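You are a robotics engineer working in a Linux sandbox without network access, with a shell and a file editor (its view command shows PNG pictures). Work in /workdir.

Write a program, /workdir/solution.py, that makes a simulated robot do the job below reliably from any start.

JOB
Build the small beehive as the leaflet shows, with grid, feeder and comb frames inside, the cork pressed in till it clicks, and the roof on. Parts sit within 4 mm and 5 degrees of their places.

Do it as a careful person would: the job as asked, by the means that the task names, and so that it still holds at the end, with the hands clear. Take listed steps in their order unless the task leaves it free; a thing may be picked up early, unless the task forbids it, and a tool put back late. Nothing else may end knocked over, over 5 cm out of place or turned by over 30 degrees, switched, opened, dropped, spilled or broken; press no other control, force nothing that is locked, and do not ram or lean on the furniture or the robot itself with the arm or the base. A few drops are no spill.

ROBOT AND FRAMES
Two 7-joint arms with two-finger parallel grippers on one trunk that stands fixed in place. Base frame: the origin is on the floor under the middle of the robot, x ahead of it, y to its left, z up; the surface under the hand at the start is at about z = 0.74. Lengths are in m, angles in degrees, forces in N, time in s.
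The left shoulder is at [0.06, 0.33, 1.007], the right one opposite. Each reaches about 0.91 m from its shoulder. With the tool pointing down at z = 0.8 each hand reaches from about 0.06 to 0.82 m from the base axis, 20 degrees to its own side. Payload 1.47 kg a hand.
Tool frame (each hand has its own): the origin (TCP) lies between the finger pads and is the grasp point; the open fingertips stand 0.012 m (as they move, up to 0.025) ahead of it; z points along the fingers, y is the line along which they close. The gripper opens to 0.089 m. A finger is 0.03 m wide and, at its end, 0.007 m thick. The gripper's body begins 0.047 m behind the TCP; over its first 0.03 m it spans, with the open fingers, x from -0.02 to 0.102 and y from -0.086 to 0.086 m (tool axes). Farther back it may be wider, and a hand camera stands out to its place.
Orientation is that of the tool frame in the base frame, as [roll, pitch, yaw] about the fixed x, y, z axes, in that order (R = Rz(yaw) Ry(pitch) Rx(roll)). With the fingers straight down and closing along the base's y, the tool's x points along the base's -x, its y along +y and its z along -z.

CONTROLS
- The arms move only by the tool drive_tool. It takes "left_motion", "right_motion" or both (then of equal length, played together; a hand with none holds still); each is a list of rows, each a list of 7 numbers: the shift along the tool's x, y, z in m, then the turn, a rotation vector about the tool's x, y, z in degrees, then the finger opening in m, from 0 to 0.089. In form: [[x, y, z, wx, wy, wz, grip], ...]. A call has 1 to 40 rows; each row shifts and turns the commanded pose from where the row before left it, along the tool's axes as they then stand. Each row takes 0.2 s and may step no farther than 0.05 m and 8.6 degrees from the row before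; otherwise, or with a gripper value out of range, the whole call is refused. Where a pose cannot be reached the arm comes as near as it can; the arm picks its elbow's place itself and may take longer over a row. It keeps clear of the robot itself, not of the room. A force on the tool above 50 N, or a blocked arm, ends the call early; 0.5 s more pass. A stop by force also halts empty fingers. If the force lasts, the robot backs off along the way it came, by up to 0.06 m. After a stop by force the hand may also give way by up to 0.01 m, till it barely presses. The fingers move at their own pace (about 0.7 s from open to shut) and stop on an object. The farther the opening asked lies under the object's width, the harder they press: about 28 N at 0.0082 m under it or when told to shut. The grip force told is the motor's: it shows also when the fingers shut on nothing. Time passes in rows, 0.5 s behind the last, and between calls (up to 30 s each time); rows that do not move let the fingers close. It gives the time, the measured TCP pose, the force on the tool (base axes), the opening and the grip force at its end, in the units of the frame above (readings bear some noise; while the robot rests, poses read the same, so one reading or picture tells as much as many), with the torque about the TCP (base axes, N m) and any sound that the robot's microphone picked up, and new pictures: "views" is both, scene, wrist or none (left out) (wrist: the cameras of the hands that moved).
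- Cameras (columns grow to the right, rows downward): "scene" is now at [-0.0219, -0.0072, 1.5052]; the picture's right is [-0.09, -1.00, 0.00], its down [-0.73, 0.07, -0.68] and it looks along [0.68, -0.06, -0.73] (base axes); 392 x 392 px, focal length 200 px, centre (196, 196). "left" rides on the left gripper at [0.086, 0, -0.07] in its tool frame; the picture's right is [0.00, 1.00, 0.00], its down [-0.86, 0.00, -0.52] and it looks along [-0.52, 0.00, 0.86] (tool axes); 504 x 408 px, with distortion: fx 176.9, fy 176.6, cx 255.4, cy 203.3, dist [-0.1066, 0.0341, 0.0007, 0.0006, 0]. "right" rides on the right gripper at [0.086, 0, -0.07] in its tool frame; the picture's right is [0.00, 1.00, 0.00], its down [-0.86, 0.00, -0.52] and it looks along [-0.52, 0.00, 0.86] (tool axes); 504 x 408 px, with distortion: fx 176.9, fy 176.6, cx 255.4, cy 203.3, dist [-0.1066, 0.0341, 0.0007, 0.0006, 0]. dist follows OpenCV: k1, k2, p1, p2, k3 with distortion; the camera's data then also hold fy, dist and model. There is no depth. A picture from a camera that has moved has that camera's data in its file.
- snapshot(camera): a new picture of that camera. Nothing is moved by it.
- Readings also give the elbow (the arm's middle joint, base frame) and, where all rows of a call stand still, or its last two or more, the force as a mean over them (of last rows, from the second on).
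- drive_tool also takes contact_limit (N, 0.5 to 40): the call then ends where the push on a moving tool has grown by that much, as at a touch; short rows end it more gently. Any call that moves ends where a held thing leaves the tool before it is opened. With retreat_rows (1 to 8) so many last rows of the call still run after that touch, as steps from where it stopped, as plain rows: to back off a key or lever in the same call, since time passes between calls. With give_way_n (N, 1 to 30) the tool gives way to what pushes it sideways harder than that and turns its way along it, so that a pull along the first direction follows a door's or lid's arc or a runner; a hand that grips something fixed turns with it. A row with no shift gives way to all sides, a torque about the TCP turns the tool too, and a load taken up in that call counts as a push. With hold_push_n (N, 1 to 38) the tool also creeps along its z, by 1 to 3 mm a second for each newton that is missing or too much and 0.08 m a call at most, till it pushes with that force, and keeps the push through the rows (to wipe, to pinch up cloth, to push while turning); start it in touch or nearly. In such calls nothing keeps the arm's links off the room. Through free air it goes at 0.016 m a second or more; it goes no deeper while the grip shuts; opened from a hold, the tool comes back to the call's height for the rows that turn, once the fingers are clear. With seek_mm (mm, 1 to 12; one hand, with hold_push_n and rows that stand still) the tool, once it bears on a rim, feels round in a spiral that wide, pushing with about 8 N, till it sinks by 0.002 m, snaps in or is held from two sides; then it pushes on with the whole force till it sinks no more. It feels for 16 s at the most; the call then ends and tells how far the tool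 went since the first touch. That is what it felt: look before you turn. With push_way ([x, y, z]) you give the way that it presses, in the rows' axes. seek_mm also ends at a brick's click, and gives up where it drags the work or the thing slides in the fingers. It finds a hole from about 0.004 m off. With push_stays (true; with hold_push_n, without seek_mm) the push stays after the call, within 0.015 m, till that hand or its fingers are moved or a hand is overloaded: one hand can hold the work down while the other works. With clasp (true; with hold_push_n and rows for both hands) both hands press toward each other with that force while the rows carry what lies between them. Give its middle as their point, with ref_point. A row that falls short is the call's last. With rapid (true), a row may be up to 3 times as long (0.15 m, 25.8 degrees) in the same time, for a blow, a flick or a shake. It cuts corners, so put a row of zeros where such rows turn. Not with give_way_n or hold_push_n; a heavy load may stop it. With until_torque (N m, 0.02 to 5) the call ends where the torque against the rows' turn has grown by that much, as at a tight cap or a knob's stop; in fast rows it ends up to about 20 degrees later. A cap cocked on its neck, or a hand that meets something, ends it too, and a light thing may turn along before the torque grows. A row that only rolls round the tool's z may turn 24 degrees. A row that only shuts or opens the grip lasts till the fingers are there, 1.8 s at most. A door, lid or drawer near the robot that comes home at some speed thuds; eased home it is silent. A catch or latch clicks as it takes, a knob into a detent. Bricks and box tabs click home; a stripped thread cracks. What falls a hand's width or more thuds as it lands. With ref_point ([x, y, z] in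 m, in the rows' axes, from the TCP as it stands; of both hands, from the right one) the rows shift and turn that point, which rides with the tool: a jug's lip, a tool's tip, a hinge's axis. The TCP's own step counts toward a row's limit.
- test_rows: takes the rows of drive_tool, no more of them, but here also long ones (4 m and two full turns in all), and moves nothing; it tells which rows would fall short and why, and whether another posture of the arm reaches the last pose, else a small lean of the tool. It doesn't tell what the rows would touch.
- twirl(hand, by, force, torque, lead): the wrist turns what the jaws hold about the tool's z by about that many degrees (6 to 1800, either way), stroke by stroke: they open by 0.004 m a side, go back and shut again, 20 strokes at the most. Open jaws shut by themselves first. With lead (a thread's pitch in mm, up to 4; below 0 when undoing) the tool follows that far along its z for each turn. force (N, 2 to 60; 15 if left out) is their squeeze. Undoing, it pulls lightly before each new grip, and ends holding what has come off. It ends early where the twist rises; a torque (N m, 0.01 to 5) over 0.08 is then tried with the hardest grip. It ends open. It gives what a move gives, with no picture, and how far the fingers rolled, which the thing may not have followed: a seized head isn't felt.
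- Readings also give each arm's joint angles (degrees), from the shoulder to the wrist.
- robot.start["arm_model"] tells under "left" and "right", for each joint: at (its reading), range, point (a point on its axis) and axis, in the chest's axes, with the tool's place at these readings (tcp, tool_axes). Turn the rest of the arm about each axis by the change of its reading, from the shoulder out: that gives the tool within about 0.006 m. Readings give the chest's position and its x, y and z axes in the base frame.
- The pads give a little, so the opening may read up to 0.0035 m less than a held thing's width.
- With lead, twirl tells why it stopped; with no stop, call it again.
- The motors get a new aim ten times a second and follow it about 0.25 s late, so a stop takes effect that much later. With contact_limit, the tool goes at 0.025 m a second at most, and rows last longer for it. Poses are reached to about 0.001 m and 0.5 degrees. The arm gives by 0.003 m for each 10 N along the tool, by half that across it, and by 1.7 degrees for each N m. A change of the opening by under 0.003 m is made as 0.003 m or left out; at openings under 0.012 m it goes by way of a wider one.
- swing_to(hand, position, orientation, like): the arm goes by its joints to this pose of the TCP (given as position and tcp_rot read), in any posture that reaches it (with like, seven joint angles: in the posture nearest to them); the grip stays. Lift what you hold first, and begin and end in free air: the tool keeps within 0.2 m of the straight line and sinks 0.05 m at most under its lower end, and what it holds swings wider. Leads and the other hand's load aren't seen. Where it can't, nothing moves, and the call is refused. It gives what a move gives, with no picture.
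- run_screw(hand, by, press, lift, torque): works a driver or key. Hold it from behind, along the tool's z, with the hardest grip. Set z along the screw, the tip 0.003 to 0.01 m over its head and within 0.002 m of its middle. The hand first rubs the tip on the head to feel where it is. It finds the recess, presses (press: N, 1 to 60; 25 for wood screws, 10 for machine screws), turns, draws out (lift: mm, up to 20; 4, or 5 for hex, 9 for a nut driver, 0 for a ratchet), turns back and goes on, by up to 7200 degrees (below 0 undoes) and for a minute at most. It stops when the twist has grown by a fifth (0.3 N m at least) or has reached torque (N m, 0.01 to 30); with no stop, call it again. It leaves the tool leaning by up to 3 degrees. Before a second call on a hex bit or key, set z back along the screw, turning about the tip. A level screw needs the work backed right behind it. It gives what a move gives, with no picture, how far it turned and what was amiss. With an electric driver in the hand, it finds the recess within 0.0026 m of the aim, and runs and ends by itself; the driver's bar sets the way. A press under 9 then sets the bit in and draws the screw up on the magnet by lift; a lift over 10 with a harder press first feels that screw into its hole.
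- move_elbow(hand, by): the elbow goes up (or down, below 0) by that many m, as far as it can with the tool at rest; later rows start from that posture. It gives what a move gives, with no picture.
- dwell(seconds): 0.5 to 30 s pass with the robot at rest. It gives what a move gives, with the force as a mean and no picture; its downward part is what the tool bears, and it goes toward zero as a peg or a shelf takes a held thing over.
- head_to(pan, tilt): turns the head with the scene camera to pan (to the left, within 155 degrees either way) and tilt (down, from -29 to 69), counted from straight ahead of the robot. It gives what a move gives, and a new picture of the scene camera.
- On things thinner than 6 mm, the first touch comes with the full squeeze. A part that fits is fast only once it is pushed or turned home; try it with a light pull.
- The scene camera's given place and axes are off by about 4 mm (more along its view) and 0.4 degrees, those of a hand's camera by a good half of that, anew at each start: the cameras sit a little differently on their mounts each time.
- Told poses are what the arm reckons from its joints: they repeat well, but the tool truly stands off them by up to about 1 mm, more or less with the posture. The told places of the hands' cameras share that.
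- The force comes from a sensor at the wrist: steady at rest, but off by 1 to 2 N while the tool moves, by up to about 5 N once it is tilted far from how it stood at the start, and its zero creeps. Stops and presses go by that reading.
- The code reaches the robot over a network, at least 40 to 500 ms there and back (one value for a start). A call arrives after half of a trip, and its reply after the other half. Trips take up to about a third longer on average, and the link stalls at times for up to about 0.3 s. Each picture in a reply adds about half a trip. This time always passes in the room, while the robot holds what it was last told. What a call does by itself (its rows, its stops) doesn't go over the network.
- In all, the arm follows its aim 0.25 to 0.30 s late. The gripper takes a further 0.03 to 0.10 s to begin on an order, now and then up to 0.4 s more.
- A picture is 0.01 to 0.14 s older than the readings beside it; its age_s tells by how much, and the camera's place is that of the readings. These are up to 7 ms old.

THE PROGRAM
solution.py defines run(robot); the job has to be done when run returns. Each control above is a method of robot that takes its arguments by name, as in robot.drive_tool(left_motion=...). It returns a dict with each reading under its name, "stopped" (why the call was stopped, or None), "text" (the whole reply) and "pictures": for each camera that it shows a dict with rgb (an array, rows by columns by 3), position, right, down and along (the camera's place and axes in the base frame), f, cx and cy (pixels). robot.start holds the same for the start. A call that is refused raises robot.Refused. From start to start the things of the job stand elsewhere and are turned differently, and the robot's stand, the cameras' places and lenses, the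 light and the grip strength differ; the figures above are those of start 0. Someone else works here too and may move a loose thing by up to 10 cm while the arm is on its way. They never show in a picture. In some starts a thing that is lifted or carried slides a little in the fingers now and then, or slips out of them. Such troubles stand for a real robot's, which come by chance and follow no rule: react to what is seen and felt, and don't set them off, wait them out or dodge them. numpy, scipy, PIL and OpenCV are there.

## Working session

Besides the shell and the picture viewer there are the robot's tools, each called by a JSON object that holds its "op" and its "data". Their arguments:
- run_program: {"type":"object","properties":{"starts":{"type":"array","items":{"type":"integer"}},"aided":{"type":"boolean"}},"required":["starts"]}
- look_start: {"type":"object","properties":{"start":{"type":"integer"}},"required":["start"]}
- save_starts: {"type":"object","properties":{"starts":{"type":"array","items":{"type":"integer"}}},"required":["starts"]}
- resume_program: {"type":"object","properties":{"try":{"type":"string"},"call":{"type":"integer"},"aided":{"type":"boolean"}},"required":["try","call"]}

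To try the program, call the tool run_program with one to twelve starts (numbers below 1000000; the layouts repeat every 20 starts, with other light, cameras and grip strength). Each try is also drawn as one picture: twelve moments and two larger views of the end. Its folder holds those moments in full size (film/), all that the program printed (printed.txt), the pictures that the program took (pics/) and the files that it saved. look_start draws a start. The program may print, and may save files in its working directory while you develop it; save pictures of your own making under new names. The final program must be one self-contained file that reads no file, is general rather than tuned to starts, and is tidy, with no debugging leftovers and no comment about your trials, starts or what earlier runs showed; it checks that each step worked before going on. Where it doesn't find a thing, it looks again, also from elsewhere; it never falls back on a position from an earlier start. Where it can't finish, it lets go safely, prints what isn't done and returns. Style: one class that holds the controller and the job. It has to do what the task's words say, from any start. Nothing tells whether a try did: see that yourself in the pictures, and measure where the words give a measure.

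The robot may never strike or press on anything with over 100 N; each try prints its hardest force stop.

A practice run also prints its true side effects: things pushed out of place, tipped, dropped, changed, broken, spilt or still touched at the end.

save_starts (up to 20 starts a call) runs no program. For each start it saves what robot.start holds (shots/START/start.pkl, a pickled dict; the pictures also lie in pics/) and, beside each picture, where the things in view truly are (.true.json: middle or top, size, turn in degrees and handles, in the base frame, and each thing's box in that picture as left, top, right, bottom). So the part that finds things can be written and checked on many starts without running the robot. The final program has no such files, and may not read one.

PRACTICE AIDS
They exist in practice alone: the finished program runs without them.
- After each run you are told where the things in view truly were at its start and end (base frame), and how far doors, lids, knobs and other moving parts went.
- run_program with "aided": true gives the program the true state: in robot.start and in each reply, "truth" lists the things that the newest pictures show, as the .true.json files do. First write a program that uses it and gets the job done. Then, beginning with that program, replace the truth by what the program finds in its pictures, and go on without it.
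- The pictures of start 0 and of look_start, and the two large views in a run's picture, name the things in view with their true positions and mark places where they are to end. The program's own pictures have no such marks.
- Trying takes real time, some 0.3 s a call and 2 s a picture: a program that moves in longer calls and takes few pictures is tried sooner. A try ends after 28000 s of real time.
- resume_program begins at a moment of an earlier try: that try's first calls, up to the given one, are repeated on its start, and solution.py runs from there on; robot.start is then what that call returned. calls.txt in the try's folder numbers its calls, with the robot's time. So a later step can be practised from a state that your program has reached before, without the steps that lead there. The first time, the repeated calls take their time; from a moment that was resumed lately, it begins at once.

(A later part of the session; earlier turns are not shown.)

```bash
cd /workdir && sed -n 860,1420p solution.py
```

```text
# The ways the fingers close on a part, as turns of its y axis about its z and x axes.
FACES, ENDS, EDGES = (0, 0), (90, 0), (0, 90)


def holds(xs, ys, zs, way, width, depths):
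    """The middle of each grip, its way and width, and how far the fingertips go past the middle."""
    return [(point, way, width, depth) for *point, depth in itertools.product(xs, ys, zs, depths)]


def plate_holds(xs, height, thickness):
    return (holds(xs, [0], (12, 45, 78), FACES, thickness, (12, 0))
            + holds(xs[1:-1], [0], [height / 2], EDGES, height,
                    thickness / 2 - np.array([1.5, 3, 6])))


# Where each part is held to build it in, and where else it may be picked up when it has fallen.
HOLDS = {
    "yellow wall": holds((-70, -45, -20, 0, 65), [0], [72], FACES, 8, [18]),
    "blue wall": holds((-70, -45, -20, 0, 65), [0], [72], FACES, 8, [18]),
    "white wall": holds((-36, -18, 0, 18, 36), [0], [72], FACES, 8, [18]),
    "grid": holds((-36, -18, 0, 18, 36), [0], [72], FACES, 6, [18]),
    "frame": holds((-44, -22, 0, 22, 44), [0], [78], FACES, 16, [24]),
    "feeder": holds([0], [0], [70], FACES, 8, (18, 6)),
    "gate": [((0, y, 57), ENDS, 18, depth) for y, depth in ((-15, 8), (-19, 7), (-22, 5))]
    + holds([0], [0], (24, 33, 42, 49, 55), ENDS, 44, (3, 5, 8))
    + holds((-12, 12), [0], (14, 28), FACES, 3, [9]),
    "cover": [((0, 0, 16), way, 22, depth) for way in (FACES, ENDS) for depth in (7.5, 4)],
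    "cork": [((0, 0, z), (way, 0), 28, depth) for way in range(0, 180, 15)
             for z, depth in ((17, 6.5), (17, 2), (19, 1))],
    "roof": holds([0], [0], [60], FACES, 20, (9.5, 5)),
    "hive": holds((-102, 102), (-62, 62), [124], FACES, 26, [10]),
    "rack": holds([-110], [90], [52], FACES, 8, [12]),
}
RESCUE_HOLDS = {
    "yellow wall": plate_holds((-83, -45, -10, 10, 65, 83), 90, 8)
    + holds([36], [7], (30, 45), ENDS, 15, (1.8, 0))
    + holds([-40], [-8], [27], ENDS, 55.4, (2.8, 0)),
    "blue wall": plate_holds((-83, -45, -10, 10, 65, 83), 90, 8)
    + holds([36], [-7], (30, 45), ENDS, 15, (1.8, 0)),
    "white wall": plate_holds((-43, -20, 0, 20, 43), 90, 8),
    "grid": plate_holds((-45, -20, 0, 20, 45), 89, 6),
    "frame": holds((-50, 0, 50), [0], (8, 40), FACES, 9, (12, 2))
    + holds((-58, -30, 0, 30, 58), [0], [78], FACES, 16, [6])
    + holds((-40, -20, 0, 20, 40), [0], [41], EDGES, 82, (3, 1.5, -1.5, -6))
    + holds((-73, -30, 0, 30, 73), [0], [77.5], EDGES, 9, (6, 3, -4.2)),
    "feeder": holds([0], (-28, 0, 28), (15, 40), ENDS, 51.5, (12, 0))
    + holds([0], (-24, 24), [30], EDGES, 60, (10, -8)),
    "gate": holds((-6, 6), [0], [33], EDGES, 66, (3, 5)),
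    "cover": holds((-94, -45, 0, 45, 94), (-54, 0, 54), [3], EDGES, 6, (12, 0)),
    "cork": holds([0], [0], [-1.5], ENDS, 28, (12, 9, 6, 3))
    + holds([0], [0], [8], ENDS, 28, (6, 4)),
    "roof": holds((-35, 35), [0], [60], FACES, 20, (9.5, 5, 0))
    + holds((-60, 0, 60), (-82, 82), [14], FACES, 6, (16, 6))
    + holds((-122, 122), [0], [14], ENDS, 6, (16, 6)),
}
# The pads meet the round cork only where they are level with this stretch of its axis.
CORK_AXIS = np.array([[[0, 0], [0, 0], [8, 24]]]) * MM
# The turns about its upright axis that leave a part as it is.
TWINS = {"white wall": (0, 180), "grid": (0, 180), "frame": (0, 180), "feeder": (0, 180),
         "roof": (0, 180), "cork": range(0, 360, 60)}
# How high over its place a part meets each narrow opening on its way down.
ENTRIES = {"yellow wall": [120], "blue wall": [120], "white wall": [120], "grid": [90],
           "feeder": [90], "frame": [82, 8], "gate": [40], "cover": [30], "cork": [8],
           "roof": [40]}

Grip = collections.namedtuple("Grip", "hand pose width lean")
Plan = collections.namedtuple("Plan", "cost grips place")


def shoulder(hand):
    return np.array([0.06, 0.33 * SIDE[hand], 1.007])


def angle_about(axis, first, second):
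    return np.arctan2(dot(np.cross(first, second), axis), dot(first, second))


def posture(hand, tools):
    """The elbow-up arm for each tool pose: joint angles, reach to spare, elbow and wrist."""
    axis = tools[..., :3, 2]
    hub = forearm = tools[..., :3, 3] - WRIST_TO_TCP * axis - shoulder(hand)
    for _ in range(3):
        hinge = unit(np.cross(forearm, axis))
        wrist = hub - WRIST_OFFSET * np.cross(axis, hinge)
        span, ahead = length(wrist)[..., None], unit(wrist * [1, 1, 0])
        upper, lower = (np.arccos(wrist[..., 2:] / span) + sign * np.arccos(
            np.clip((near ** 2 + span ** 2 - far ** 2) / (2 * near * span), -1, 1))
            for sign, near, far in ((-1, UPPER_ARM, FOREARM), (1, FOREARM, UPPER_ARM)))
        elbow = UPPER_ARM * (ahead * np.sin(upper) + UP * np.cos(upper))
        upper, lower = upper - np.radians(10.16), lower + np.radians(12.75)
        forearm = ahead * np.sin(lower) + UP * np.cos(lower)
    joints = np.concatenate([
        angle_about(UP, np.array([1, 0, 0]), ahead), upper, 0 * upper, lower - upper,
        angle_about(forearm, np.cross(UP, ahead), hinge), angle_about(hinge, forearm, axis),
        angle_about(axis, np.cross(axis, hinge), tools[..., :3, 0])], axis=-1)
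    joints[..., ::2] *= -SIDE[hand]
    return {"joints": np.degrees(joints), "spare": UPPER_ARM + FOREARM - span[..., 0],
            "elbow": elbow + shoulder(hand), "wrist": wrist + shoulder(hand)}


def strain(hand, tools, margin=REACH_MARGIN):
    """How awkward each tool pose is for the arm; infinite where it is out of reach."""
    arm = posture(hand, tools)
    _, _, _, elbow, twist, bend, roll = np.abs(np.moveaxis(arm["joints"], -1, 0))
    cost = ((np.maximum(0.05 - arm["spare"], 0) / 0.04) ** 2 + np.maximum(roll - 150, 0) / 25
            + np.maximum(30 - bend, 0) / 20)
    possible = ((arm["spare"] > margin) & (arm["joints"][..., 1] > -BACK_LEAN) & (elbow < 170)
                & (twist < 130) & (bend > 10) & (bend < 150) & (roll < 173))
    return np.where(possible, cost, np.inf)


def wrist_room(hand, tools, bodies):
    """For each tool pose, how far the bulky wrist joint stays from the bodies and the table."""
    wrists, gaps = posture(hand, tools)["wrist"], []
    for pose, boxes in (*bodies, TABLE_TOP):
        points = apply(inverse(pose), wrists)[..., None, :]
        gaps.append(length(points - np.clip(points, boxes[..., 0], boxes[..., 1])).min(-1))
    return np.min(gaps, axis=0) - WRIST_RADIUS


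def tilt(poses):
    """The angle of each tool pose from straight down, in degrees."""
    return np.degrees(np.arccos(np.clip(-poses[..., 2, 2], -1, 1)))


def has_fallen(pose):
    """Whether a part does not stand upright on the table or in the rack."""
    return bool(pose[2, 2] < 0.99 or pose[2, 3] > TABLE + 0.02)


def stands_on(name, base, poses):
    """Whether a part's middle is over the hive floor or the rack."""
    point = middle(name, inverse(poses[base]) @ poses[name])
    return contains(model(base)["boxes"][:1, :2], point[None, :2]).item()


def within_reach(hand, tools):
    """The tool poses, drawn in where the arm is too short, or out where it would lean far back."""
    tools = tools.copy()
    for _ in range(4):
        arm = posture(hand, tools)
        outward = (np.maximum(1 - BACK_LEAN - arm["joints"][..., 1], 0) * 3 * MM
                   - np.maximum(REACH_MARGIN - arm["spare"], 0))
        tools[..., :3, 3] += outward[..., None] * unit((arm["wrist"] - shoulder(hand)) * [1, 1, 0])
    return tools


def climb(hand, tools, count=10, height=CRUISE):
    """The way from each tool pose up to a height."""
    rise = np.maximum(height - tools[..., 2, 3], 0)
    poses = np.repeat(tools[None], count + 1, axis=0)
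    poses[..., 2, 3] += np.multiply.outer(np.linspace(0, 1, count + 1) ** 1.3, rise)
    poses[1:] = within_reach(hand, poses[1:])
    return poses


def stages(hand, start, joints, goal, stride):
    """Poses on the way to `goal`, between which the tool turns by `stride` degrees at most."""
    change = posture(hand, goal)["joints"] - joints
    shares = np.linspace(0, 1, int(np.abs(change[[0, 4, 6]]).sum() / stride) + 2)[1:-1]
    axis = unit(np.cross(start[:3, 2], goal[:3, 2]))
    swivel = axis @ start[:3, :3] * angle_about(axis, start[:3, 2], goal[:3, 2])
    for share in shares:
        pose = within_reach(hand, shift(*share * (goal - start)[:3, 3]) @ start
                            @ nudge([0, 0, 0, *share * swivel]))
        roll = joints[6] + share * change[6]
        yield pose @ turn("z", SIDE[hand] * (posture(hand, pose)["joints"][6] - roll))
    yield goal


def carrying_height(name, tools, in_hand):
    """How high each tool pose has to be for the part and the hand to pass over the hive."""
    points = np.vstack([apply(in_hand, model(name)["corners"]), *corners(hand_boxes(0.03))])
    return CARRY - (tools[..., 2, :3] @ points.T).min(-1)


def low_route(hand, name, in_hand, stops, poses):
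    """The way of a laden hand through the stops, just over the hive; None if it is not free."""
    way = [stops[0]]
    for stop in stops[1:]:
        for stage in stages(hand, way[-1], posture(hand, way[-1])["joints"], stop, 20):
            way += between(way[-1], stage, 0.035)
    way = np.array(way)
    way[:, 2, 3] = np.maximum(way[:, 2, 3], carrying_height(name, way, in_hand))
    bodies = opaque(without(poses, name))
    for lift in (0, 0.025, 0.05):
        tools = within_reach(hand, shift(z=lift) @ way)
        room = np.minimum(clearance(tools, hand_boxes(0.03), bodies),
                          clearance(tools @ in_hand, model(name)["boxes"], bodies))
        if room.min() > 0.008 and strain(hand, tools, margin=2 * MM).max() < np.inf:
            return tools
    return None


def round_the_corner(poses, tool, target):
    """A stop on the gate's way to `target` that takes it round the open hive, not over it."""
    along = middle("gate", inverse(poses["hive"]) @ poses["gate"])[0]
    corner = poses["hive"] @ shift(np.clip(along, -0.15, 0.15), -0.09)
    return shift(*(corner - target)[:2, 3]) @ tool


def leaned(lean):
    """The turn of a hand about its fingertips; at a steep lean it scoops a plate up by its rim."""
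    return shift(z=0.018) @ turn("x", lean) @ shift(z=-0.018)


def allowance(lean):
    """How much wider than a part the fingers open."""
    return 0.018 if abs(lean) == SCOOP else 0.01


def opening_for(name, grip, poses):
    """How far the fingers open to go round a part: a little less where a neighbour is close."""
    opening = grip.width + allowance(grip.lean)
    room = clearance(poses[name] @ grip.pose @ leaned(grip.lean), hand_boxes(opening),
                     opaque(without(poses, name)))[0]
    return opening - 4 * MM * (room < 2 * MM and abs(grip.lean) < SCOOP)


def perch(hand, tool, poses):
    """The lowest pose over `tool` from which the wide open hand can safely have a look."""
    tools = within_reach(hand, np.array([shift(z=z) @ tool for z in (0.07, 0.1, 0.13, 0.16)]))
    return tools[np.minimum(clearance(tools, hand_boxes(WIDE_OPEN), opaque(poses)), 0.012).argmax()]


def close_ups(name, poses):
    """A hand, and its poses all round a part from which the camera sees that from near."""
    rounds = []
    for hand in HANDS:
        tools = np.array([perch(hand, pointing_down(*middle(name, poses[name]) - 0.02 * UP, yaw)
                                @ turn("y", -15), poses) for yaw in range(0, 360, 72)])
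        tools = tools[np.argsort(posture(hand, tools)["joints"][:, 6])]
        costs = strain(hand, climb(hand, tools, 3), margin=4 * MM).max(0)
        costs[clearance(tools, hand_boxes(WIDE_OPEN), opaque(poses)) < 0.008] = np.inf
        rounds.append((np.minimum(costs, 9).sum(), hand, tools[costs < np.inf]))
    return min(rounds)[1:]


def rolled(tool, side, angle, push):
    """The pose of the wide open hand, pushed along (mm) and rolled about one of its fingertips."""
    tip = shift(0, side * WIDE_OPEN / 2, fingertip(WIDE_OPEN))
    return tool @ shift(y=-side * push * MM) @ tip @ turn("x", side * angle) @ inverse(tip)


def above(name, place, height):
    """A part's pose on its way down; the gate runs its foot along the wall to find its guides."""
    lean = (name == "gate") * np.clip((height / MM - 14) / 22, 0, 1)
    return place @ shift(y=1.8 * MM * lean ** 2, z=height) @ turn("x", 4 * lean)


def hover(name, place):
    """Where a part waits over its place, touching nothing."""
    return above(name, place @ spot(0, -10 * (name == "gate"), 0),
                 (ENTRIES[kind(name)][0] + 8) * MM)


@functools.lru_cache(None)
def grip_choices(name, fallen=False):
    """Tool poses in a part's frame at which both pads and nothing else meet it, with their widths
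    and costs."""
    poses, widths, costs = [], [], []
    inset, part = (17.5, CORK_AXIS) if name == "cork" else (7, model(name)["cores"])
    for point, way, width, depth in HOLDS[name] + RESCUE_HOLDS.get(name, []) * fallen:
        tools = np.array([spot(*point) @ turn("zx", way) @ turn("z", flip) @ turn("y", angle)
                          for flip in (0, 180) for angle in np.arange(0, 360, 7.5)]
                         ) @ shift(z=depth * MM - fingertip(width * MM))
        tools = tools[gap(tools, hand_boxes((width + 3) * MM), np.eye(4),
                          model(name)["cores"]) > 1 * MM]
        for side in (0, 1):
            tools = tools[gap(tools @ shift(y=(2 * side - 1) * inset * MM),
                              hand_boxes(width * MM)[side:4:2], np.eye(4), part) < -2.5 * MM]
        poses.extend(tools)
        widths.extend([width * MM] * len(tools))
        costs.extend([(point[0] / 60) ** 2 - depth / 20 + 5 * (width * MM > STRADDLE)] * len(tools))
    return np.array(poses), np.array(widths), np.array(costs) - min(costs)


def resemblance(tools, tool):
    """From 0 to 1, how much each of the tool poses is like the given one or its mirror image."""
    aligned = np.abs(tools[:, :3, 1] @ tool[:3, 1]) * (tools[:, :3, 2] @ tool[:3, 2])
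    return np.exp(-(length(tools[:, :3, 3] - tool[:3, 3]) / 0.02) ** 2 - (1 - aligned) / 0.05)


def is_firm(name, grip):
    return resemblance(grip_choices(kind(name))[0], grip.pose).max() > 0.4


def hand_sweep(grip):
    """A grip's pose, and the boxes that the hand fills as it closes and opens."""
    ends = np.array([hand_boxes(grip.width), hand_boxes(min(grip.width + 0.012, WIDE_OPEN))])
    return grip.pose, np.stack([ends[..., 0].min(0), ends[..., 1].max(0)], axis=2)


def hand_over_cost(giver, taker, room):
    """How awkward a hand-over is; infinite if it leaves less than `room` between the hands."""
    if (abs(giver.pose[:3, 2] @ taker.pose[:3, 2]) > IN_LINE
            or gap(*hand_sweep(giver), *hand_sweep(taker))[0] < room):
        return np.inf
    return meetings(giver, taker, MEETING_PLACES[:1])[1].min()


def relay(hand, choices, onward):
    """For each grip, the cost of going on by a hand-over, given the other hand's `onward` costs.
    Only a sample is tried out; all other grips count as doubtful."""
    grips, widths, own = choices
    costs = own + 7 + onward.min() + DOUBT
    takers = np.argsort(onward)[:np.sum(onward < onward.min() + DOUBT / 2)]
    for index in np.flatnonzero(own < np.inf)[::len(grips) // 150 + 1]:
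        for taker in takers[::len(takers) // 16 + 1]:
            cost = hand_over_cost(Grip(hand, grips[index], widths[index], 0),
                                  Grip(OTHER[hand], grips[taker], widths[taker], 0), 5 * MM)
            if cost < DOUBT / 2:
                costs[index] = own[index] + 7 + onward[taker] + cost
                break
    return costs


def access(hand, name, choices, bodies, pose, start, lean=0):
    """For each grip, the cost of holding a part at `pose`, of moving it straight between there
    and `start`, and of climbing from `start`."""
    grips, widths, costs = choices
    tools, starts = (at @ grips @ leaned(lean) for at in (pose, start))
    costs = costs + (tilt(tools) / 30) ** 2 + min(abs(lean), 8)
    costs += np.maximum(strain(hand, tools), strain(hand, starts))
    approach = climb(hand, shift(z=0.055) @ starts @ shift(z=-0.05), 4)
    approach[0] = tools @ shift(z=-RUN_IN)
    costs[strain(hand, approach, margin=4 * MM).max(0) == np.inf] = np.inf
    costs[wrist_room(hand, tools, bodies) < 0] = np.inf
    if abs(lean) == SCOOP:
        room = gap(grips @ leaned(lean), hand_boxes(widths.min() + allowance(lean)), np.eye(4),
                   model(name)["cores"])
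        costs[(widths > 0.01) | (room < 1.5 * MM)] = np.inf
    for index in np.flatnonzero((widths > STRADDLE) & (costs < np.inf)):
        first = shift(z=0.02) @ rolled(tools[index], np.sign(grips[index, 2, 1]), 8, -5)
        last = rolled(tools[index], np.sign(grips[index, 2, 1]), -8, 10)
        costs[index] += strain(hand, np.array([first, last]), margin=4 * MM).max() / 4
    lies_flat = abs(pose[2, 1]) > 0.97
    costs[tilt(tools) > np.where(widths > STRADDLE, 18 * lies_flat - 1,
                                 95 if has_fallen(pose) else 62)] = np.inf
    for width in set(widths[costs < np.inf]):
        chosen = (costs < np.inf) & (widths == width)
        way = climb(hand, starts[chosen], 6)
        hand_room = clearance([tools[chosen], tools[chosen] @ shift(z=-0.05), *way[:4]],
                              hand_boxes(min(width + allowance(lean) - 4 * MM, WIDE_OPEN)), bodies)
        hand_room = np.minimum(hand_room.reshape(6, -1).min(0),
                               gap(tools[chosen], hand_boxes(width), *TABLE_TOP) + 0.3 * MM)
        part_room = clearance(way[1:5] @ inverse(grips[chosen]), model(name)["cores"], bodies)
        costs[chosen] += np.where((hand_room > 1 * MM) & (part_room.reshape(4, -1).min(0) > 0),
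                                  np.maximum(1 - hand_room / (8 * MM), 0), np.inf)
    return costs


def plan_move(name, poses, place, held=None, shunned=()):
    """The easiest way to bring a part to `place` on the hive, from where it lies or from the grip
    `held`: one grip, or two with a hand-over between them, which others may have to follow.
    Tool poses near the `shunned` ones are avoided."""
    bodies, firm = opaque(without(poses, name)), grip_choices(kind(name))
    makeshift = not is_firm(name, held) if held else has_fallen(poses[name])
    choices = grip_choices(kind(name), makeshift)
    if held:
        present = held.pose, held.width, np.inf if makeshift else 0
        firm, choices = ([np.concatenate([[own], column]) for own, column in zip(present, table)]
                         for table in (firm, choices))
    (grips, widths, _), count = choices, len(firm[0])
    indices = np.arange(len(grips))
    fresh = np.where((indices >= bool(held)) & (widths < 0.07), 0, np.inf)
    leans, picks, puts = (0, 3, -3) + (SCOOP, -SCOOP) * (len(grips) > count), {}, {}
    places = [place @ turn("z", twin) for twin in TWINS.get(kind(name), [0])]
    for hand in HANDS:
        if held:
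            picks[hand] = np.where((indices == 0) & (hand == held.hand), 0, np.inf)[None]
        else:
            picks[hand] = np.array([access(hand, name, choices, bodies, poses[name],
                                           shift(z=0.015) @ poses[name], lean) for lean in leans])
            failures = sum(resemblance(poses[name] @ grips, tool) for tool in shunned)
            picks[hand] += np.where(failures < 2.5, 3 * failures, np.inf)
        puts[hand] = np.array([access(hand, name, firm, bodies, poses["hive"] @ twin,
                                      poses["hive"] @ hover(name, twin)) for twin in places])

    def grip(hand, index, picked):
        return Grip(hand, grips[index], widths[index],
                    picked * leans[picks[hand][:, index].argmin()])

    best, onward = Plan(np.inf, [], place), {}
    for hand in HANDS:
        rolls = posture(hand, np.array([poses[name], *poses["hive"] @ places])[:, None]
                        @ firm[0])["joints"][..., 6]
        costs = picks[hand].min(0)[:count] + puts[hand] + ((rolls[1:] - rolls[0]) / 250) ** 2
        twin, index = np.unravel_index(costs.argmin(), costs.shape)
        if costs.min() < best.cost:
            best = Plan(costs.min(), [grip(hand, index, True)], places[twin])
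        onward[hand] = np.r_[puts[hand].min(0), np.full(len(grips) - count, np.inf)] + fresh
    for further in range(3):
        if further:
            if best.cost <= 12 + np.min([*picks.values()]) + np.min([*onward.values()]):
                break
            onward = {hand: relay(hand, (grips, widths, choices[2] + fresh), onward[OTHER[hand]])
                      for hand in HANDS}
        for hand in HANDS:
            firsts = np.flatnonzero(picks[hand].min(0) < best.cost)
            costs = picks[hand].min(0)[firsts, None] + 5 + onward[OTHER[hand]]
            costs[np.abs(grips[firsts, :3, 2] @ grips[:, :3, 2].T) > IN_LINE] = np.inf
            order = zip(*np.unravel_index(np.argsort(costs, None)[:4000], costs.shape))
            for rank, (row, second) in enumerate(order):
                if costs[row, second] + rank / 300 >= best.cost:
                    break
                pair = [grip(hand, firsts[row], True), grip(OTHER[hand], second, False)]
                cost = costs[row, second] + hand_over_cost(*pair, 3 * MM)
                if cost < best.cost:
                    best = Plan(cost, pair, place)
    return best


def post_grip(name, poses):
    """The easiest grip on a post of the hive floor or the rack; None if there is none."""
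    grips, widths, _ = grip_choices(name)
    tools = poses[name] @ grips
    room = clearance(tools, hand_boxes(widths[0] + 0.01), opaque(poses))
    costs = np.array([np.where(room > 2 * MM, strain(hand, tools) + (tilt(tools) / 30) ** 2, np.inf)
                      for hand in HANDS])
    side, index = np.unravel_index(costs.argmin(), costs.shape)
    return Grip(HANDS[side], grips[index], widths[index], 0) if costs.min() < np.inf else None


def elbow_room(places, table, poses):
    """How far each place on the table is from the table's edge and from the things on it."""
    edges = ConvexHull(table[:, :2]).equations
    things = np.vstack([apply(pose, model(name)["skin"][0]) for name, pose in poses.items()])
    return np.minimum(-(places[:, :2] @ edges[:, :2].T + edges[:, 2]).max(1),
                      cdist(places[:, :2], things[:, :2]).min(1))


def raking_poses(points):
    """Tool poses that have the lowest edge of their fingertips 12 mm over one of the points."""
    hands = np.array([pointing_down(0, 0, 0.012, yaw) @ turn("y", lean)
                      @ shift(x=0.015 * np.sign(lean), z=-fingertip(RAKE))
                      for yaw in range(0, 360, 30) for lean in (0, 22, -22, 44, -44)])
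    return np.vstack([shift(*point) @ hands for point in points])


def plan_rake(name, poses, table, shunned):
    """A hand, its pose over a part, and a shift that drags the part into the open; or None.
    The fingers would slide off a small part, so they rather go down behind that."""
    pose, others = poses[name], without(poses, name)
    points, normals, _, _ = model(name)["skin"]
    points, small = apply(pose, points), model(name)["size"].max() < 0.07
    tops = points[normals @ pose[2, :3] > 0.55]
    tops = tops[np.argsort(length(tops - tops.mean(0)))[:20:4]]
    ground = np.append(points.mean(0)[:2], max(points[:, 2].min(), TABLE))
    drags = np.array([(poses["hive"] @ turn("z", bearing))[:3, 0] * far
                      for bearing in range(0, 360, 15) for far in (0.04, 0.07, 0.1, 0.14)])
    ends = middle(name, pose) + drags
    reach = np.min([length((ends - shoulder(hand))[:, :2]) for hand in HANDS], axis=0)
    flaws = (np.maximum(0.14 - elbow_room(ends, table, without(others, "rack")), 0)
             + length(drags) / 5 + np.maximum(reach - 0.66, 0)) * 80
    least, best = np.inf, None
    for flaw, drag in zip(np.sort(flaws), drags[np.argsort(flaws)]):
        way = np.array([shift(*share * drag) for share in np.linspace(0, 1, 6)])
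        if flaw > least or clearance(way[1:] @ pose, model(name)["cores"],
                                     opaque(others)).min() < -5 * MM:
            continue
        for behind in range(1 + small):
            tools = raking_poses(ground - np.outer(np.arange(0.02, 0.07, 0.007), unit(drag))
                                 if behind else tops)
            swept = way[:, None] @ tools
            costs = np.array([np.where(wrist_room(hand, swept, opaque(others)) > 0.01,
                                       strain(hand, swept), np.inf).max(0) for hand in HANDS])
            costs += (flaw + tilt(tools) / 25 + 5 * (small and not behind)
                      + np.linspace(0, 0.15 / length(drag) if behind else 1, len(tools))
                      + sum(3 * resemblance(tools, tool) for tool in shunned))
            tools, costs = tools[costs.min(0) < least], costs[:, costs.min(0) < least]
            low = shift(z=-0.008) @ tools
            room = clearance(way[:, None] @ low, hand_boxes(RAKE), opaque(others))
            room = np.minimum(room.reshape(6, -1).min(0), clearance(
                low, hand_boxes(RAKE), [(pose, model(name)["boxes"])] * behind + [TABLE_TOP]))
            costs[:, room < 3 * MM] = np.inf
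            if costs.min(initial=np.inf) < least:
                side, index = np.unravel_index(costs.argmin(), costs.shape)
                least, best = costs.min(), (HANDS[side], tools[index], shift(*drag))
    return best


def meetings(giver, taker, places):
    """Poses of a part for a hand-over, each hand pointing in and down, and their costs: a row
    for each place."""
    axes = {grip.hand: grip.pose[:3, 2] for grip in (giver, taker)}
    left, up = unit(axes["right"] - axes["left"]), -unit(axes["right"] + axes["left"])
    pose = np.eye(4)
    pose[:3, :3] = [np.cross(left, up), left, up]
    sways = np.array(list(itertools.product((0, 15, -15), (0, 20, -20, -40), (0, 20, -20))))
    poses = np.tile(np.eye(4), (len(places), len(sways), 1, 1))
    poses[..., :3, :3] = Rotation.from_euler("xyz", sways, degrees=True).as_matrix()
    poses[..., :3, 3] = places[:, None]
    poses = poses @ pose @ shift(*-giver.pose[:3, 3])
    return poses, length(sways) / 50 + sum(strain(grip.hand, poses @ grip.pose @ shift(z=-back)) / 2
                                           for grip in (giver, taker) for back in (0, 0.11))


def arm_gap(hand, tools, other_tool):
    """For each tool pose, how far the middle line of that arm stays from the other arm's."""
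    def line(side, poses):
        arm, shares = posture(side, poses), np.linspace(0, 1, 6)[:, None, None]
        return np.concatenate([arm["wrist"] + shares * (end - arm["wrist"]) for end in (
            arm["elbow"], (poses @ shift(z=-0.08))[:, :3, 3])])

    return length(line(hand, tools)[:, None] - line(OTHER[hand], other_tool[None])).min((0, 1))


def viewpoints(hand, name, poses, seat, other_tool, other_opening):
    """Free tool poses from which a hand's camera sees most of a part in the other hand, now and
    on its seat, the best first."""
    tools = np.array([shift(*middle(name, poses[name])) @ turn("z", bearing)
                      @ turn("y", 180 - slope) @ shift(z=-away) @ turn("z", roll)
                      @ inverse(CAMERA) for bearing in range(0, 360, 20) for slope in (40, 55, 70)
                      for away in (0.2, 0.25, 0.31) for roll in (0, 40, -40, 80, -80)])
    costs = strain(hand, tools) + (tilt(tools) / 70) ** 2
    costs[posture(hand, shift(z=0.08) @ tools)["joints"][:, 1] < -BACK_LEAN] = np.inf
    tools, costs = tools[costs < 1.5], costs[costs < 1.5]
    own, other = hand_boxes(WIDE_OPEN), hand_boxes(other_opening)
    way = climb(hand, tools, 2)
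    room = clearance(way, own, opaque(poses) + [(other_tool, other), TABLE_TOP])
    free = (room.reshape(3, -1).min(0) > 0.035) & (arm_gap(hand, way[-1], other_tool) > 0.18)
    for drop in (-0.05, 0, 0.06, 0.12):
        lowered = shift(z=-drop) @ other_tool
        free &= arm_gap(hand, tools, lowered) > 0.18
        free &= clearance(tools, own, [(lowered, other)]) > 0.035

    def area_seen(tool, pose):
        points, normals, _, _ = model(name)["skin"]
        points, eye = apply(pose, points + MM * normals), (tool @ CAMERA)[:3, 3]
        facing = dot(eye - points, normals @ pose[:3, :3].T)[:, 0] / length(eye - points) ** 2
        hands = [(pose @ inverse(poses[name]) @ other_tool, other), (tool, own[:-2])]
        return facing[facing > 0] @ ~hidden(eye, points[facing > 0],
                                            opaque({**poses, name: pose}) + hands)

    tools, costs = tools[free], costs[free]
    sights = unit((np.array([other_tool, *tools]) @ CAMERA)[:, :3, 3] - middle(name, poses[name]))
    merits = length(np.cross(sights[1:], sights[0])) * [
        area_seen(tool, poses[name]) + area_seen(tool, seat) for tool in tools]
    return tools[np.argsort(-merits / (1 + costs))]


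# ------------------------------------------------------------------------------------------ job

# Places (x, y, yaw) from which the left hand looks over the table; the right one mirrors them.
LOOKOUTS = (((0.42, 0.40, -45), (0.60, 0.36, -135), (0.58, 0.05, 135), (0.42, 0.02, 20),
             (0.42, 0.02, -70)),
            ((0.34, 0.10, 60), (0.52, 0.22, 90), (0.66, 0.22, 180), (0.52, 0.52, -90),
             (0.52, 0.52, 0)))
# The parts, already built in, that guide a part to its place.
GUIDES = {"grid": ["yellow wall", "blue wall"], "frame": ["yellow wall", "blue wall"],
          "gate": ["yellow wall"], "cork": ["cover"]}
# Shifts (mm, along and across the part) for one try after another at going in.
FEELERS = ((0, 0), (0, 0), (0, 0.9), (0, -0.9), (1.2, 0), (-1.2, 0), (1, 1.5), (-1, -1.5),
           (-1, 1.5), (1, -1.5))
# Roll (degrees), push and sinking (mm) of a hand that straddles a flat plate.
STRADDLE_WAY = ((8, 3, 0), (4, 4, 0), (0, 5, 0), (-3, 6, 0), (-6, 8, 2), (-8, 10, 4), (-4, 10, 6),
                (0, 10, 6), (0, 10, 0))


class Setback(Exception):
```

```bash
cd /workdir && sed -n 1420,1760p solution.py
```

```text
class Setback(Exception):
    """A step has not worked; the part is looked for anew and the step is done again."""


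class Blocked(Setback):
    """An arm has not got to where it was sent."""


class HiveBuilder:
    def __init__(self, robot):
        self.robot = robot
        self.reading = robot.start
        self.opening = dict.fromkeys(HANDS, WIDE_OPEN)
        self.mounts = {camera: np.eye(4) for camera in (*HANDS, "scene")}
        self.gains = {}
        self.table = None
        self.poses = {}
        self.held = {}
        self.built = {}
        self.drawn = set()
        self.shunned = []
        self.hand_overs = 0
        self.sounds = ""

    # ---- moving

    def tool(self, hand):
        return (shift(*self.reading[f"{hand}_position"])
                @ turn("xyz", self.reading[f"{hand}_tcp_rot"]))

    def width(self, hand):
        return self.reading[f"{hand}_grip_width"]

    def call(self, control, **arguments):
        try:
            reply = getattr(self.robot, control)(**arguments)
        except self.robot.Refused as refusal:
            raise Blocked(f"{control} was refused: {refusal}") from refusal
        self.reading = {**self.reading, **reply}
        self.sounds += str(reply.get("heard", ""))
        for hand, (name, in_hand, width) in list(self.held.items()):
            if self.width(hand) < width / 2 or (
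                    "left the tool" in (reply["stopped"] or "") and len(self.held) == 1):
                del self.held[hand]
                raise Setback(f"the {name} has left the fingers")
            self.locate(name, self.tool(hand) @ in_hand)

    def rows(self, hand, poses):
        steps = [inverse(first) @ second for first, second in zip([self.tool(hand), *poses], poses)]
        return [np.r_[step[:3, 3], Rotation.from_matrix(step[:3, :3]).as_rotvec(degrees=True),
                      self.opening[hand]].round(6).tolist() for step in steps]

    def drive(self, hand, poses, step=0.045, **options):
        """Takes the tool through the poses; tells whether it got to the last one."""
        way = [pose for start, end in zip([self.tool(hand), *poses], poses)
               for pose in between(start, end, step)]
        for first in range(0, len(way), 40):
            leg = way[first:first + 40]
            self.call("drive_tool", **{f"{hand}_motion": self.rows(hand, leg)}, **options)
            if self.reading["stopped"] or distance(self.tool(hand), leg[-1]) > 0.006:
                return False
        return True

    def move(self, hand, *poses, step=0.02, **options):
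        if not self.drive(hand, poses, step, **options):
            raise Blocked(f"the {hand} hand was held up")

    def set_fingers(self, hand, opening):
        self.opening[hand] = float(np.clip(opening, 0, WIDE_OPEN))
        self.drive(hand, [self.tool(hand)])

    def cruise(self, hand):
        """The height at which a hand and what it holds pass over the hive, however they turn."""
        if hand not in self.held:
            return CRUISE
        name, in_hand, _ = self.held[hand]
        return max(CRUISE, TABLE + 0.15 + length(apply(in_hand, model(name)["corners"])).max())

    def rise(self, hand, height=None):
        """Up to a height, where an empty hand opens to clear its camera's view."""
        height = height or self.cruise(hand)
        if self.tool(hand)[2, 3] < height - 0.02:
            self.move(hand, *climb(hand, self.tool(hand), height=height)[1:], step=0.045)
        if hand not in self.held and self.opening[hand] < WIDE_OPEN:
            self.set_fingers(hand, WIDE_OPEN)

    def parking(self, hand, roll):
        """A tool pose at the hand's own side (over the table if laden), its wrist near `roll`."""
        x, y, yaw = (0.52, 0.46, 196) if hand in self.held else (0.3, 0.52, 218)
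        return pointing_down(x, y * SIDE[hand], self.cruise(hand),
                             (yaw + np.clip(roll, -140, 140)) * SIDE[hand])

    def swing(self, hand, goal):
        for pose in stages(hand, self.tool(hand), self.reading[f"{hand}_joint angles"], goal, 150):
            angles = Rotation.from_matrix(pose[:3, :3]).as_euler("xyz", degrees=True)
            self.call("swing_to", hand=hand, position=pose[:3, 3].tolist(),
                      orientation=angles.tolist(),
                      like=np.clip(posture(hand, pose)["joints"], -174, 174).tolist())
            if distance(self.tool(hand), pose) > 0.01:
                raise Blocked(f"the {hand} arm was held up")

    def travel(self, hand, goal):
        """Up, across at cruising height (if need be by way of the side), and down."""
        way = climb(hand, goal, height=self.cruise(hand))[::-1]
        self.rise(hand)
        try:
            self.swing(hand, way[0])
        except Blocked:
            self.withdraw(hand)
            self.swing(hand, self.parking(hand, posture(hand, way[0])["joints"][6]))
            self.swing(hand, way[0])
        if distance(way[0], goal) > MM:
            self.move(hand, *way[1:], step=0.045)

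    def ferry(self, hand, *stops):
        """Carries the held part to the last of the stops, low if the way is free."""
        way = low_route(hand, *self.held[hand][:2], [self.tool(hand), *stops], self.poses)
        if way is None or not self.drive(hand, way):
            self.travel(hand, stops[-1])
            return
        drift = posture(hand, way[-1])["joints"] - self.reading[f"{hand}_joint angles"]
        if np.abs(drift).max() > 12:
            self.swing(hand, way[-1])
        self.drive(hand, stops[-1:], 0.02, contact_limit=6)

    def withdraw(self, hand):
        goal = self.parking(hand, self.reading[f"{hand}_joint angles"][6])
        self.rise(hand)
        if distance(self.tool(hand), goal) > 0.02:
            self.swing(hand, goal)

    def park(self, hand):
        """Takes a hand out to its side; if the other arm is in its way, that one goes first."""
        try:
            self.withdraw(hand)
        except Blocked:
            with contextlib.suppress(Blocked):
                self.withdraw(OTHER[hand])
            self.drive(hand, [self.tool(hand) @ shift(z=-0.03)], 0.01)
            self.withdraw(hand)

    def clear_hands(self):
        for hand in HANDS:
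            if hand not in self.held and not self.opening[hand]:
                self.set_fingers(hand, self.width(hand) + 0.008)
        for hand in sorted(HANDS, key=lambda side: (side in self.held, -self.tool(side)[2, 3])):
            self.park(hand)

    # ---- looking

    def view(self, camera):
        """The newest picture of a camera, corrected for its colour cast and its mount."""
        hands = [(self.tool(hand), hand_boxes(self.width(hand))[:-2 if hand == camera else None])
                 for hand in HANDS]
        view = make_view(camera, self.reading["pictures"][camera], hands, self.gains.get(camera, 1))
        return {**view, "pose": view["pose"] @ self.mounts[camera]}

    def look(self, *cameras):
        views = []
        for camera in cameras:
            self.call("snapshot", camera=camera)
            views.append(self.view(camera))
        return views

    def look_round(self, lookouts):
        self.clear_hands()
        self.call("head_to", pan=0, tilt=52)
        views = self.look("scene")
        for hand in HANDS:
            for x, y, yaw in () if hand in self.held else lookouts:
                with contextlib.suppress(Blocked):
                    self.swing(hand, pointing_down(x, y * SIDE[hand], 1.0, yaw * SIDE[hand]))
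                    views += self.look(hand)
            self.park(hand)
        return views

    def watch(self, hand, name, seat):
        """Brings a free hand's camera to bear on the part in the other hand, leaving that hand
        its way to the seat.  Gives the camera that watches."""
        other = OTHER[hand]
        way = climb(other, seat @ inverse(self.held[other][1]))
        goals = viewpoints(hand, name, self.poses, seat, self.tool(other), self.width(other))
        for goal in goals[:20:5]:
            with contextlib.suppress(Blocked):
                self.travel(hand, goal)
                self.call("test_rows", **{f"{other}_motion": self.rows(other, way)})
                if "other arm" not in self.reading["text"]:
                    return hand
        self.park(hand)
        return "scene"

    def riders(self, name):
        """The parts that stand in the hive or in the rack."""
        if name == "rack" and name in self.poses:
            return [part for part, slot in SLOTS.items() if part in self.poses
                    and distance(self.poses[part], self.poses[name] @ spot(*slot, 15)) < 0.012]
        return list(self.built.values()) if name == "hive" else []

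    def locate(self, name, pose):
        """Notes a thing's new pose; what stands in it has moved along."""
        self.poses.update({rider: pose @ inverse(self.poses[name]) @ self.poses[rider]
                           for rider in self.riders(name)})
        self.poses[name] = pose

    def freedom(self, name):
        """The things that move as one with this one, and how far off they may be."""
        pose = self.poses[name]
        for hand, (part, _, width) in self.held.items():
            if part == name:
                twist, rock = 2 * (name in ("cover", "gate")), 3 * (width > 0.04)
                return [name], pads(self.tool(hand), width), spread(
                    (1.5, 0, 5), (rock + twist / 4, 0.8 if name == "cork" else 4, rock / 2 + twist))
        if pose[2, 2] > 0.99999:
            return [name, *self.riders(name)], pose, spread((4, 4, 0), (0, 0, 2.5))
        return [name], shift(*middle(name, pose)), spread((4, 4, 0.7), (1.5, 1.5, 5))

    def measure(self, levels, views, **loose):
        """Refines the poses of things, and tells whether the views bear each out to its level."""
        groups = [loose.get(name) or self.freedom(name) for name in levels]
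        slack = [([number], None, spread(1.5, 0.2) if number else spread(0.6, 0.15))
                 for number in range(len(views))]
        play = [([name], self.poses[name], spread((0.7, 0.3, 0), (0.1, 0, 0.1)))
                for name in ("yellow wall", "blue wall", "cover") if name in groups[0][0][1:]]
        poses = self.poses
        for name, group in zip(levels, groups):
            views, poses = refit(views, poses, name, [group, *slack * (group is groups[0])])
        views, poses, _ = fit_edges(views, poses, groups + slack + play, (3, 2, 1.5))
        if any(agreement(views, name, poses, LIKELY) < level for name, level in levels.items()):
            return False
        self.poses = poses
        for hand, (name, _, width) in self.held.items():
            self.held[hand] = name, inverse(self.tool(hand)) @ poses[name], width
        return True

    def find(self, name, views, missing=()):
        """Confirms a thing where it was, or seeks it: upright, and failing that in any position."""
        former, riders = self.poses.get(name), self.riders(name)
        if (former is not None and self.measure({name: CERTAIN}, views)
                and agreement(views, name, self.poses) > CERTAIN):
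            return True
        known = without(self.poses, *riders, *missing)
        score, pose = 0.0, former
        if former is not None:
            score = agreement(views, name, self.poses) * support(name, known)
        for upright in (False,) if name == "gate" or name in SLOTS else (True, False):
            if score < CERTAIN and (upright or name in PLACES):
                found = search(views, name, known, upright)
                if found[0] > score + (0.12 if score > SURE and not upright else 0):
                    score, pose = found
        if score > SURE:
            self.locate(name, right_way_up(name, pose, former))
        return score > SURE

    def calibrate(self, views):
        """Finds how the cameras truly sit, from how things stand in many views."""
        loose = [([number for number, view in enumerate(views) if view["camera"] == camera], None,
                  spread(3, 0.4)) for camera in self.mounts]
        loose += [([number], None, spread(0.3, 0.03)) for number in range(len(views))]
        loose += [self.freedom(name) for name in self.poses if name not in ("leaflet", "gate")]
        views[:], self.poses, moves = fit_edges(views, self.poses, loose, (8, 6, 4, 3, 2, 2))
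        self.mounts = {camera: mount @ move
                       for (camera, mount), move in zip(self.mounts.items(), moves)}

    def survey(self):
        """Finds all things from scratch, calibrating the cameras on the way."""
        self.gains = {camera: white_balance(self.view(camera)) for camera in self.mounts}
        for lookouts in LOOKOUTS:
            views, self.poses = self.look_round(lookouts), {}
            if self.find("hive", views):
                self.calibrate(views)
            if self.find("panels", views):
                rack = self.poses["rack"] = self.poses.pop("panels")
                self.poses.update({name: rack @ spot(x, y, 15) for name, (x, y) in SLOTS.items()})
            for name in ("leaflet", "roof", "cover", "feeder", "cork", "gate"):
                self.find(name, views)
            self.calibrate(views)
            self.table = table_places(views, [evidence(view, {}) for view in views], 0.02)
            if {"hive", "rack", "leaflet"} <= set(self.poses):
                break
        if not {"hive", "rack"} <= set(self.poses):
            raise Setback("the hive floor or the rack is not to be seen")

    def look_again(self, wanted):
        """Brings all poses up to date, till the hive and the wanted part have been seen.  A part
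        that is not seen keeps its pose, unless the wanted one now lies there."""
        held = [name for name, _, _ in self.held.values()]
        names = [name for name in ("hive", "rack", "leaflet", *PLACES)
                 if name not in (*self.riders("hive"), *held)]
        for lookouts in LOOKOUTS:
            views, missing = self.look_round(lookouts), []
            for name in sorted(names, key=wanted.__eq__):
                if not self.find(name, views, missing):
                    missing.append(name)
            if "hive" not in missing and wanted not in missing:
                for name in set(missing) & set(PLACES) & set(self.poses):
                    if overlap(name, wanted, self.poses) > 5 * MM:
                        del self.poses[name]
                return
        raise Setback(f"the hive or the {wanted} is not to be seen")

    def inspect_cork(self):
        """Tells which way the cork points; from afar it looks the same whichever way it lies."""
        (hand, tools), views = close_ups("cork", self.poses), []
        self.park(OTHER[hand])
        for tool in tools:
            with contextlib.suppress(Blocked):
                self.travel(hand, tool)
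                views += self.look(hand)
        self.rise(hand)
        self.poses["cork"] = cork_pose(views, self.poses)

    # ---- handling

    def take(self, name, grip):
        """Closes a hand on a part, which lies free or is held by the other hand."""
        hand, planned, views = grip.hand, self.poses[name], []

        def aim(back):
            return self.poses[name] @ grip.pose @ leaned(grip.lean) @ shift(z=-back)

        def check():
            views[:] = views * (has_fallen(planned) and not self.held) + self.look(*self.held, hand)
            if not self.measure({name: SURE}, views):
                raise Setback(f"the {name} is not where it was")
            moved = distance(planned @ grip.pose, self.poses[name] @ grip.pose)
            if not self.held and (moved > 0.012 or angle_between(planned, self.poses[name]) > 12):
                raise Setback(f"the {name} has moved")

        self.travel(hand, aim(0.11) if self.held else perch(hand, aim(0.05), self.poses))
        check()
        self.set_fingers(hand, opening_for(name, grip, self.poses))
        self.move(hand, within_reach(hand, aim(0.05)), step=0.01)
        check()
        if grip.width > STRADDLE:
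            self.straddle(hand, aim(0), np.sign(grip.pose[2, 1]))
        else:
            way = [within_reach(hand, aim(RUN_IN)), aim(0)]
            if self.drive(hand, way, 0.02, contact_limit=6) and grip.width > 0.07:
                self.drive(hand, [shift(z=-0.008) @ aim(0)], MM, contact_limit=3)
                self.drive(hand, [shift(z=0.002) @ self.tool(hand)])
            if (inverse(self.tool(hand)) @ aim(0))[2, 3] > 3 * MM:
```

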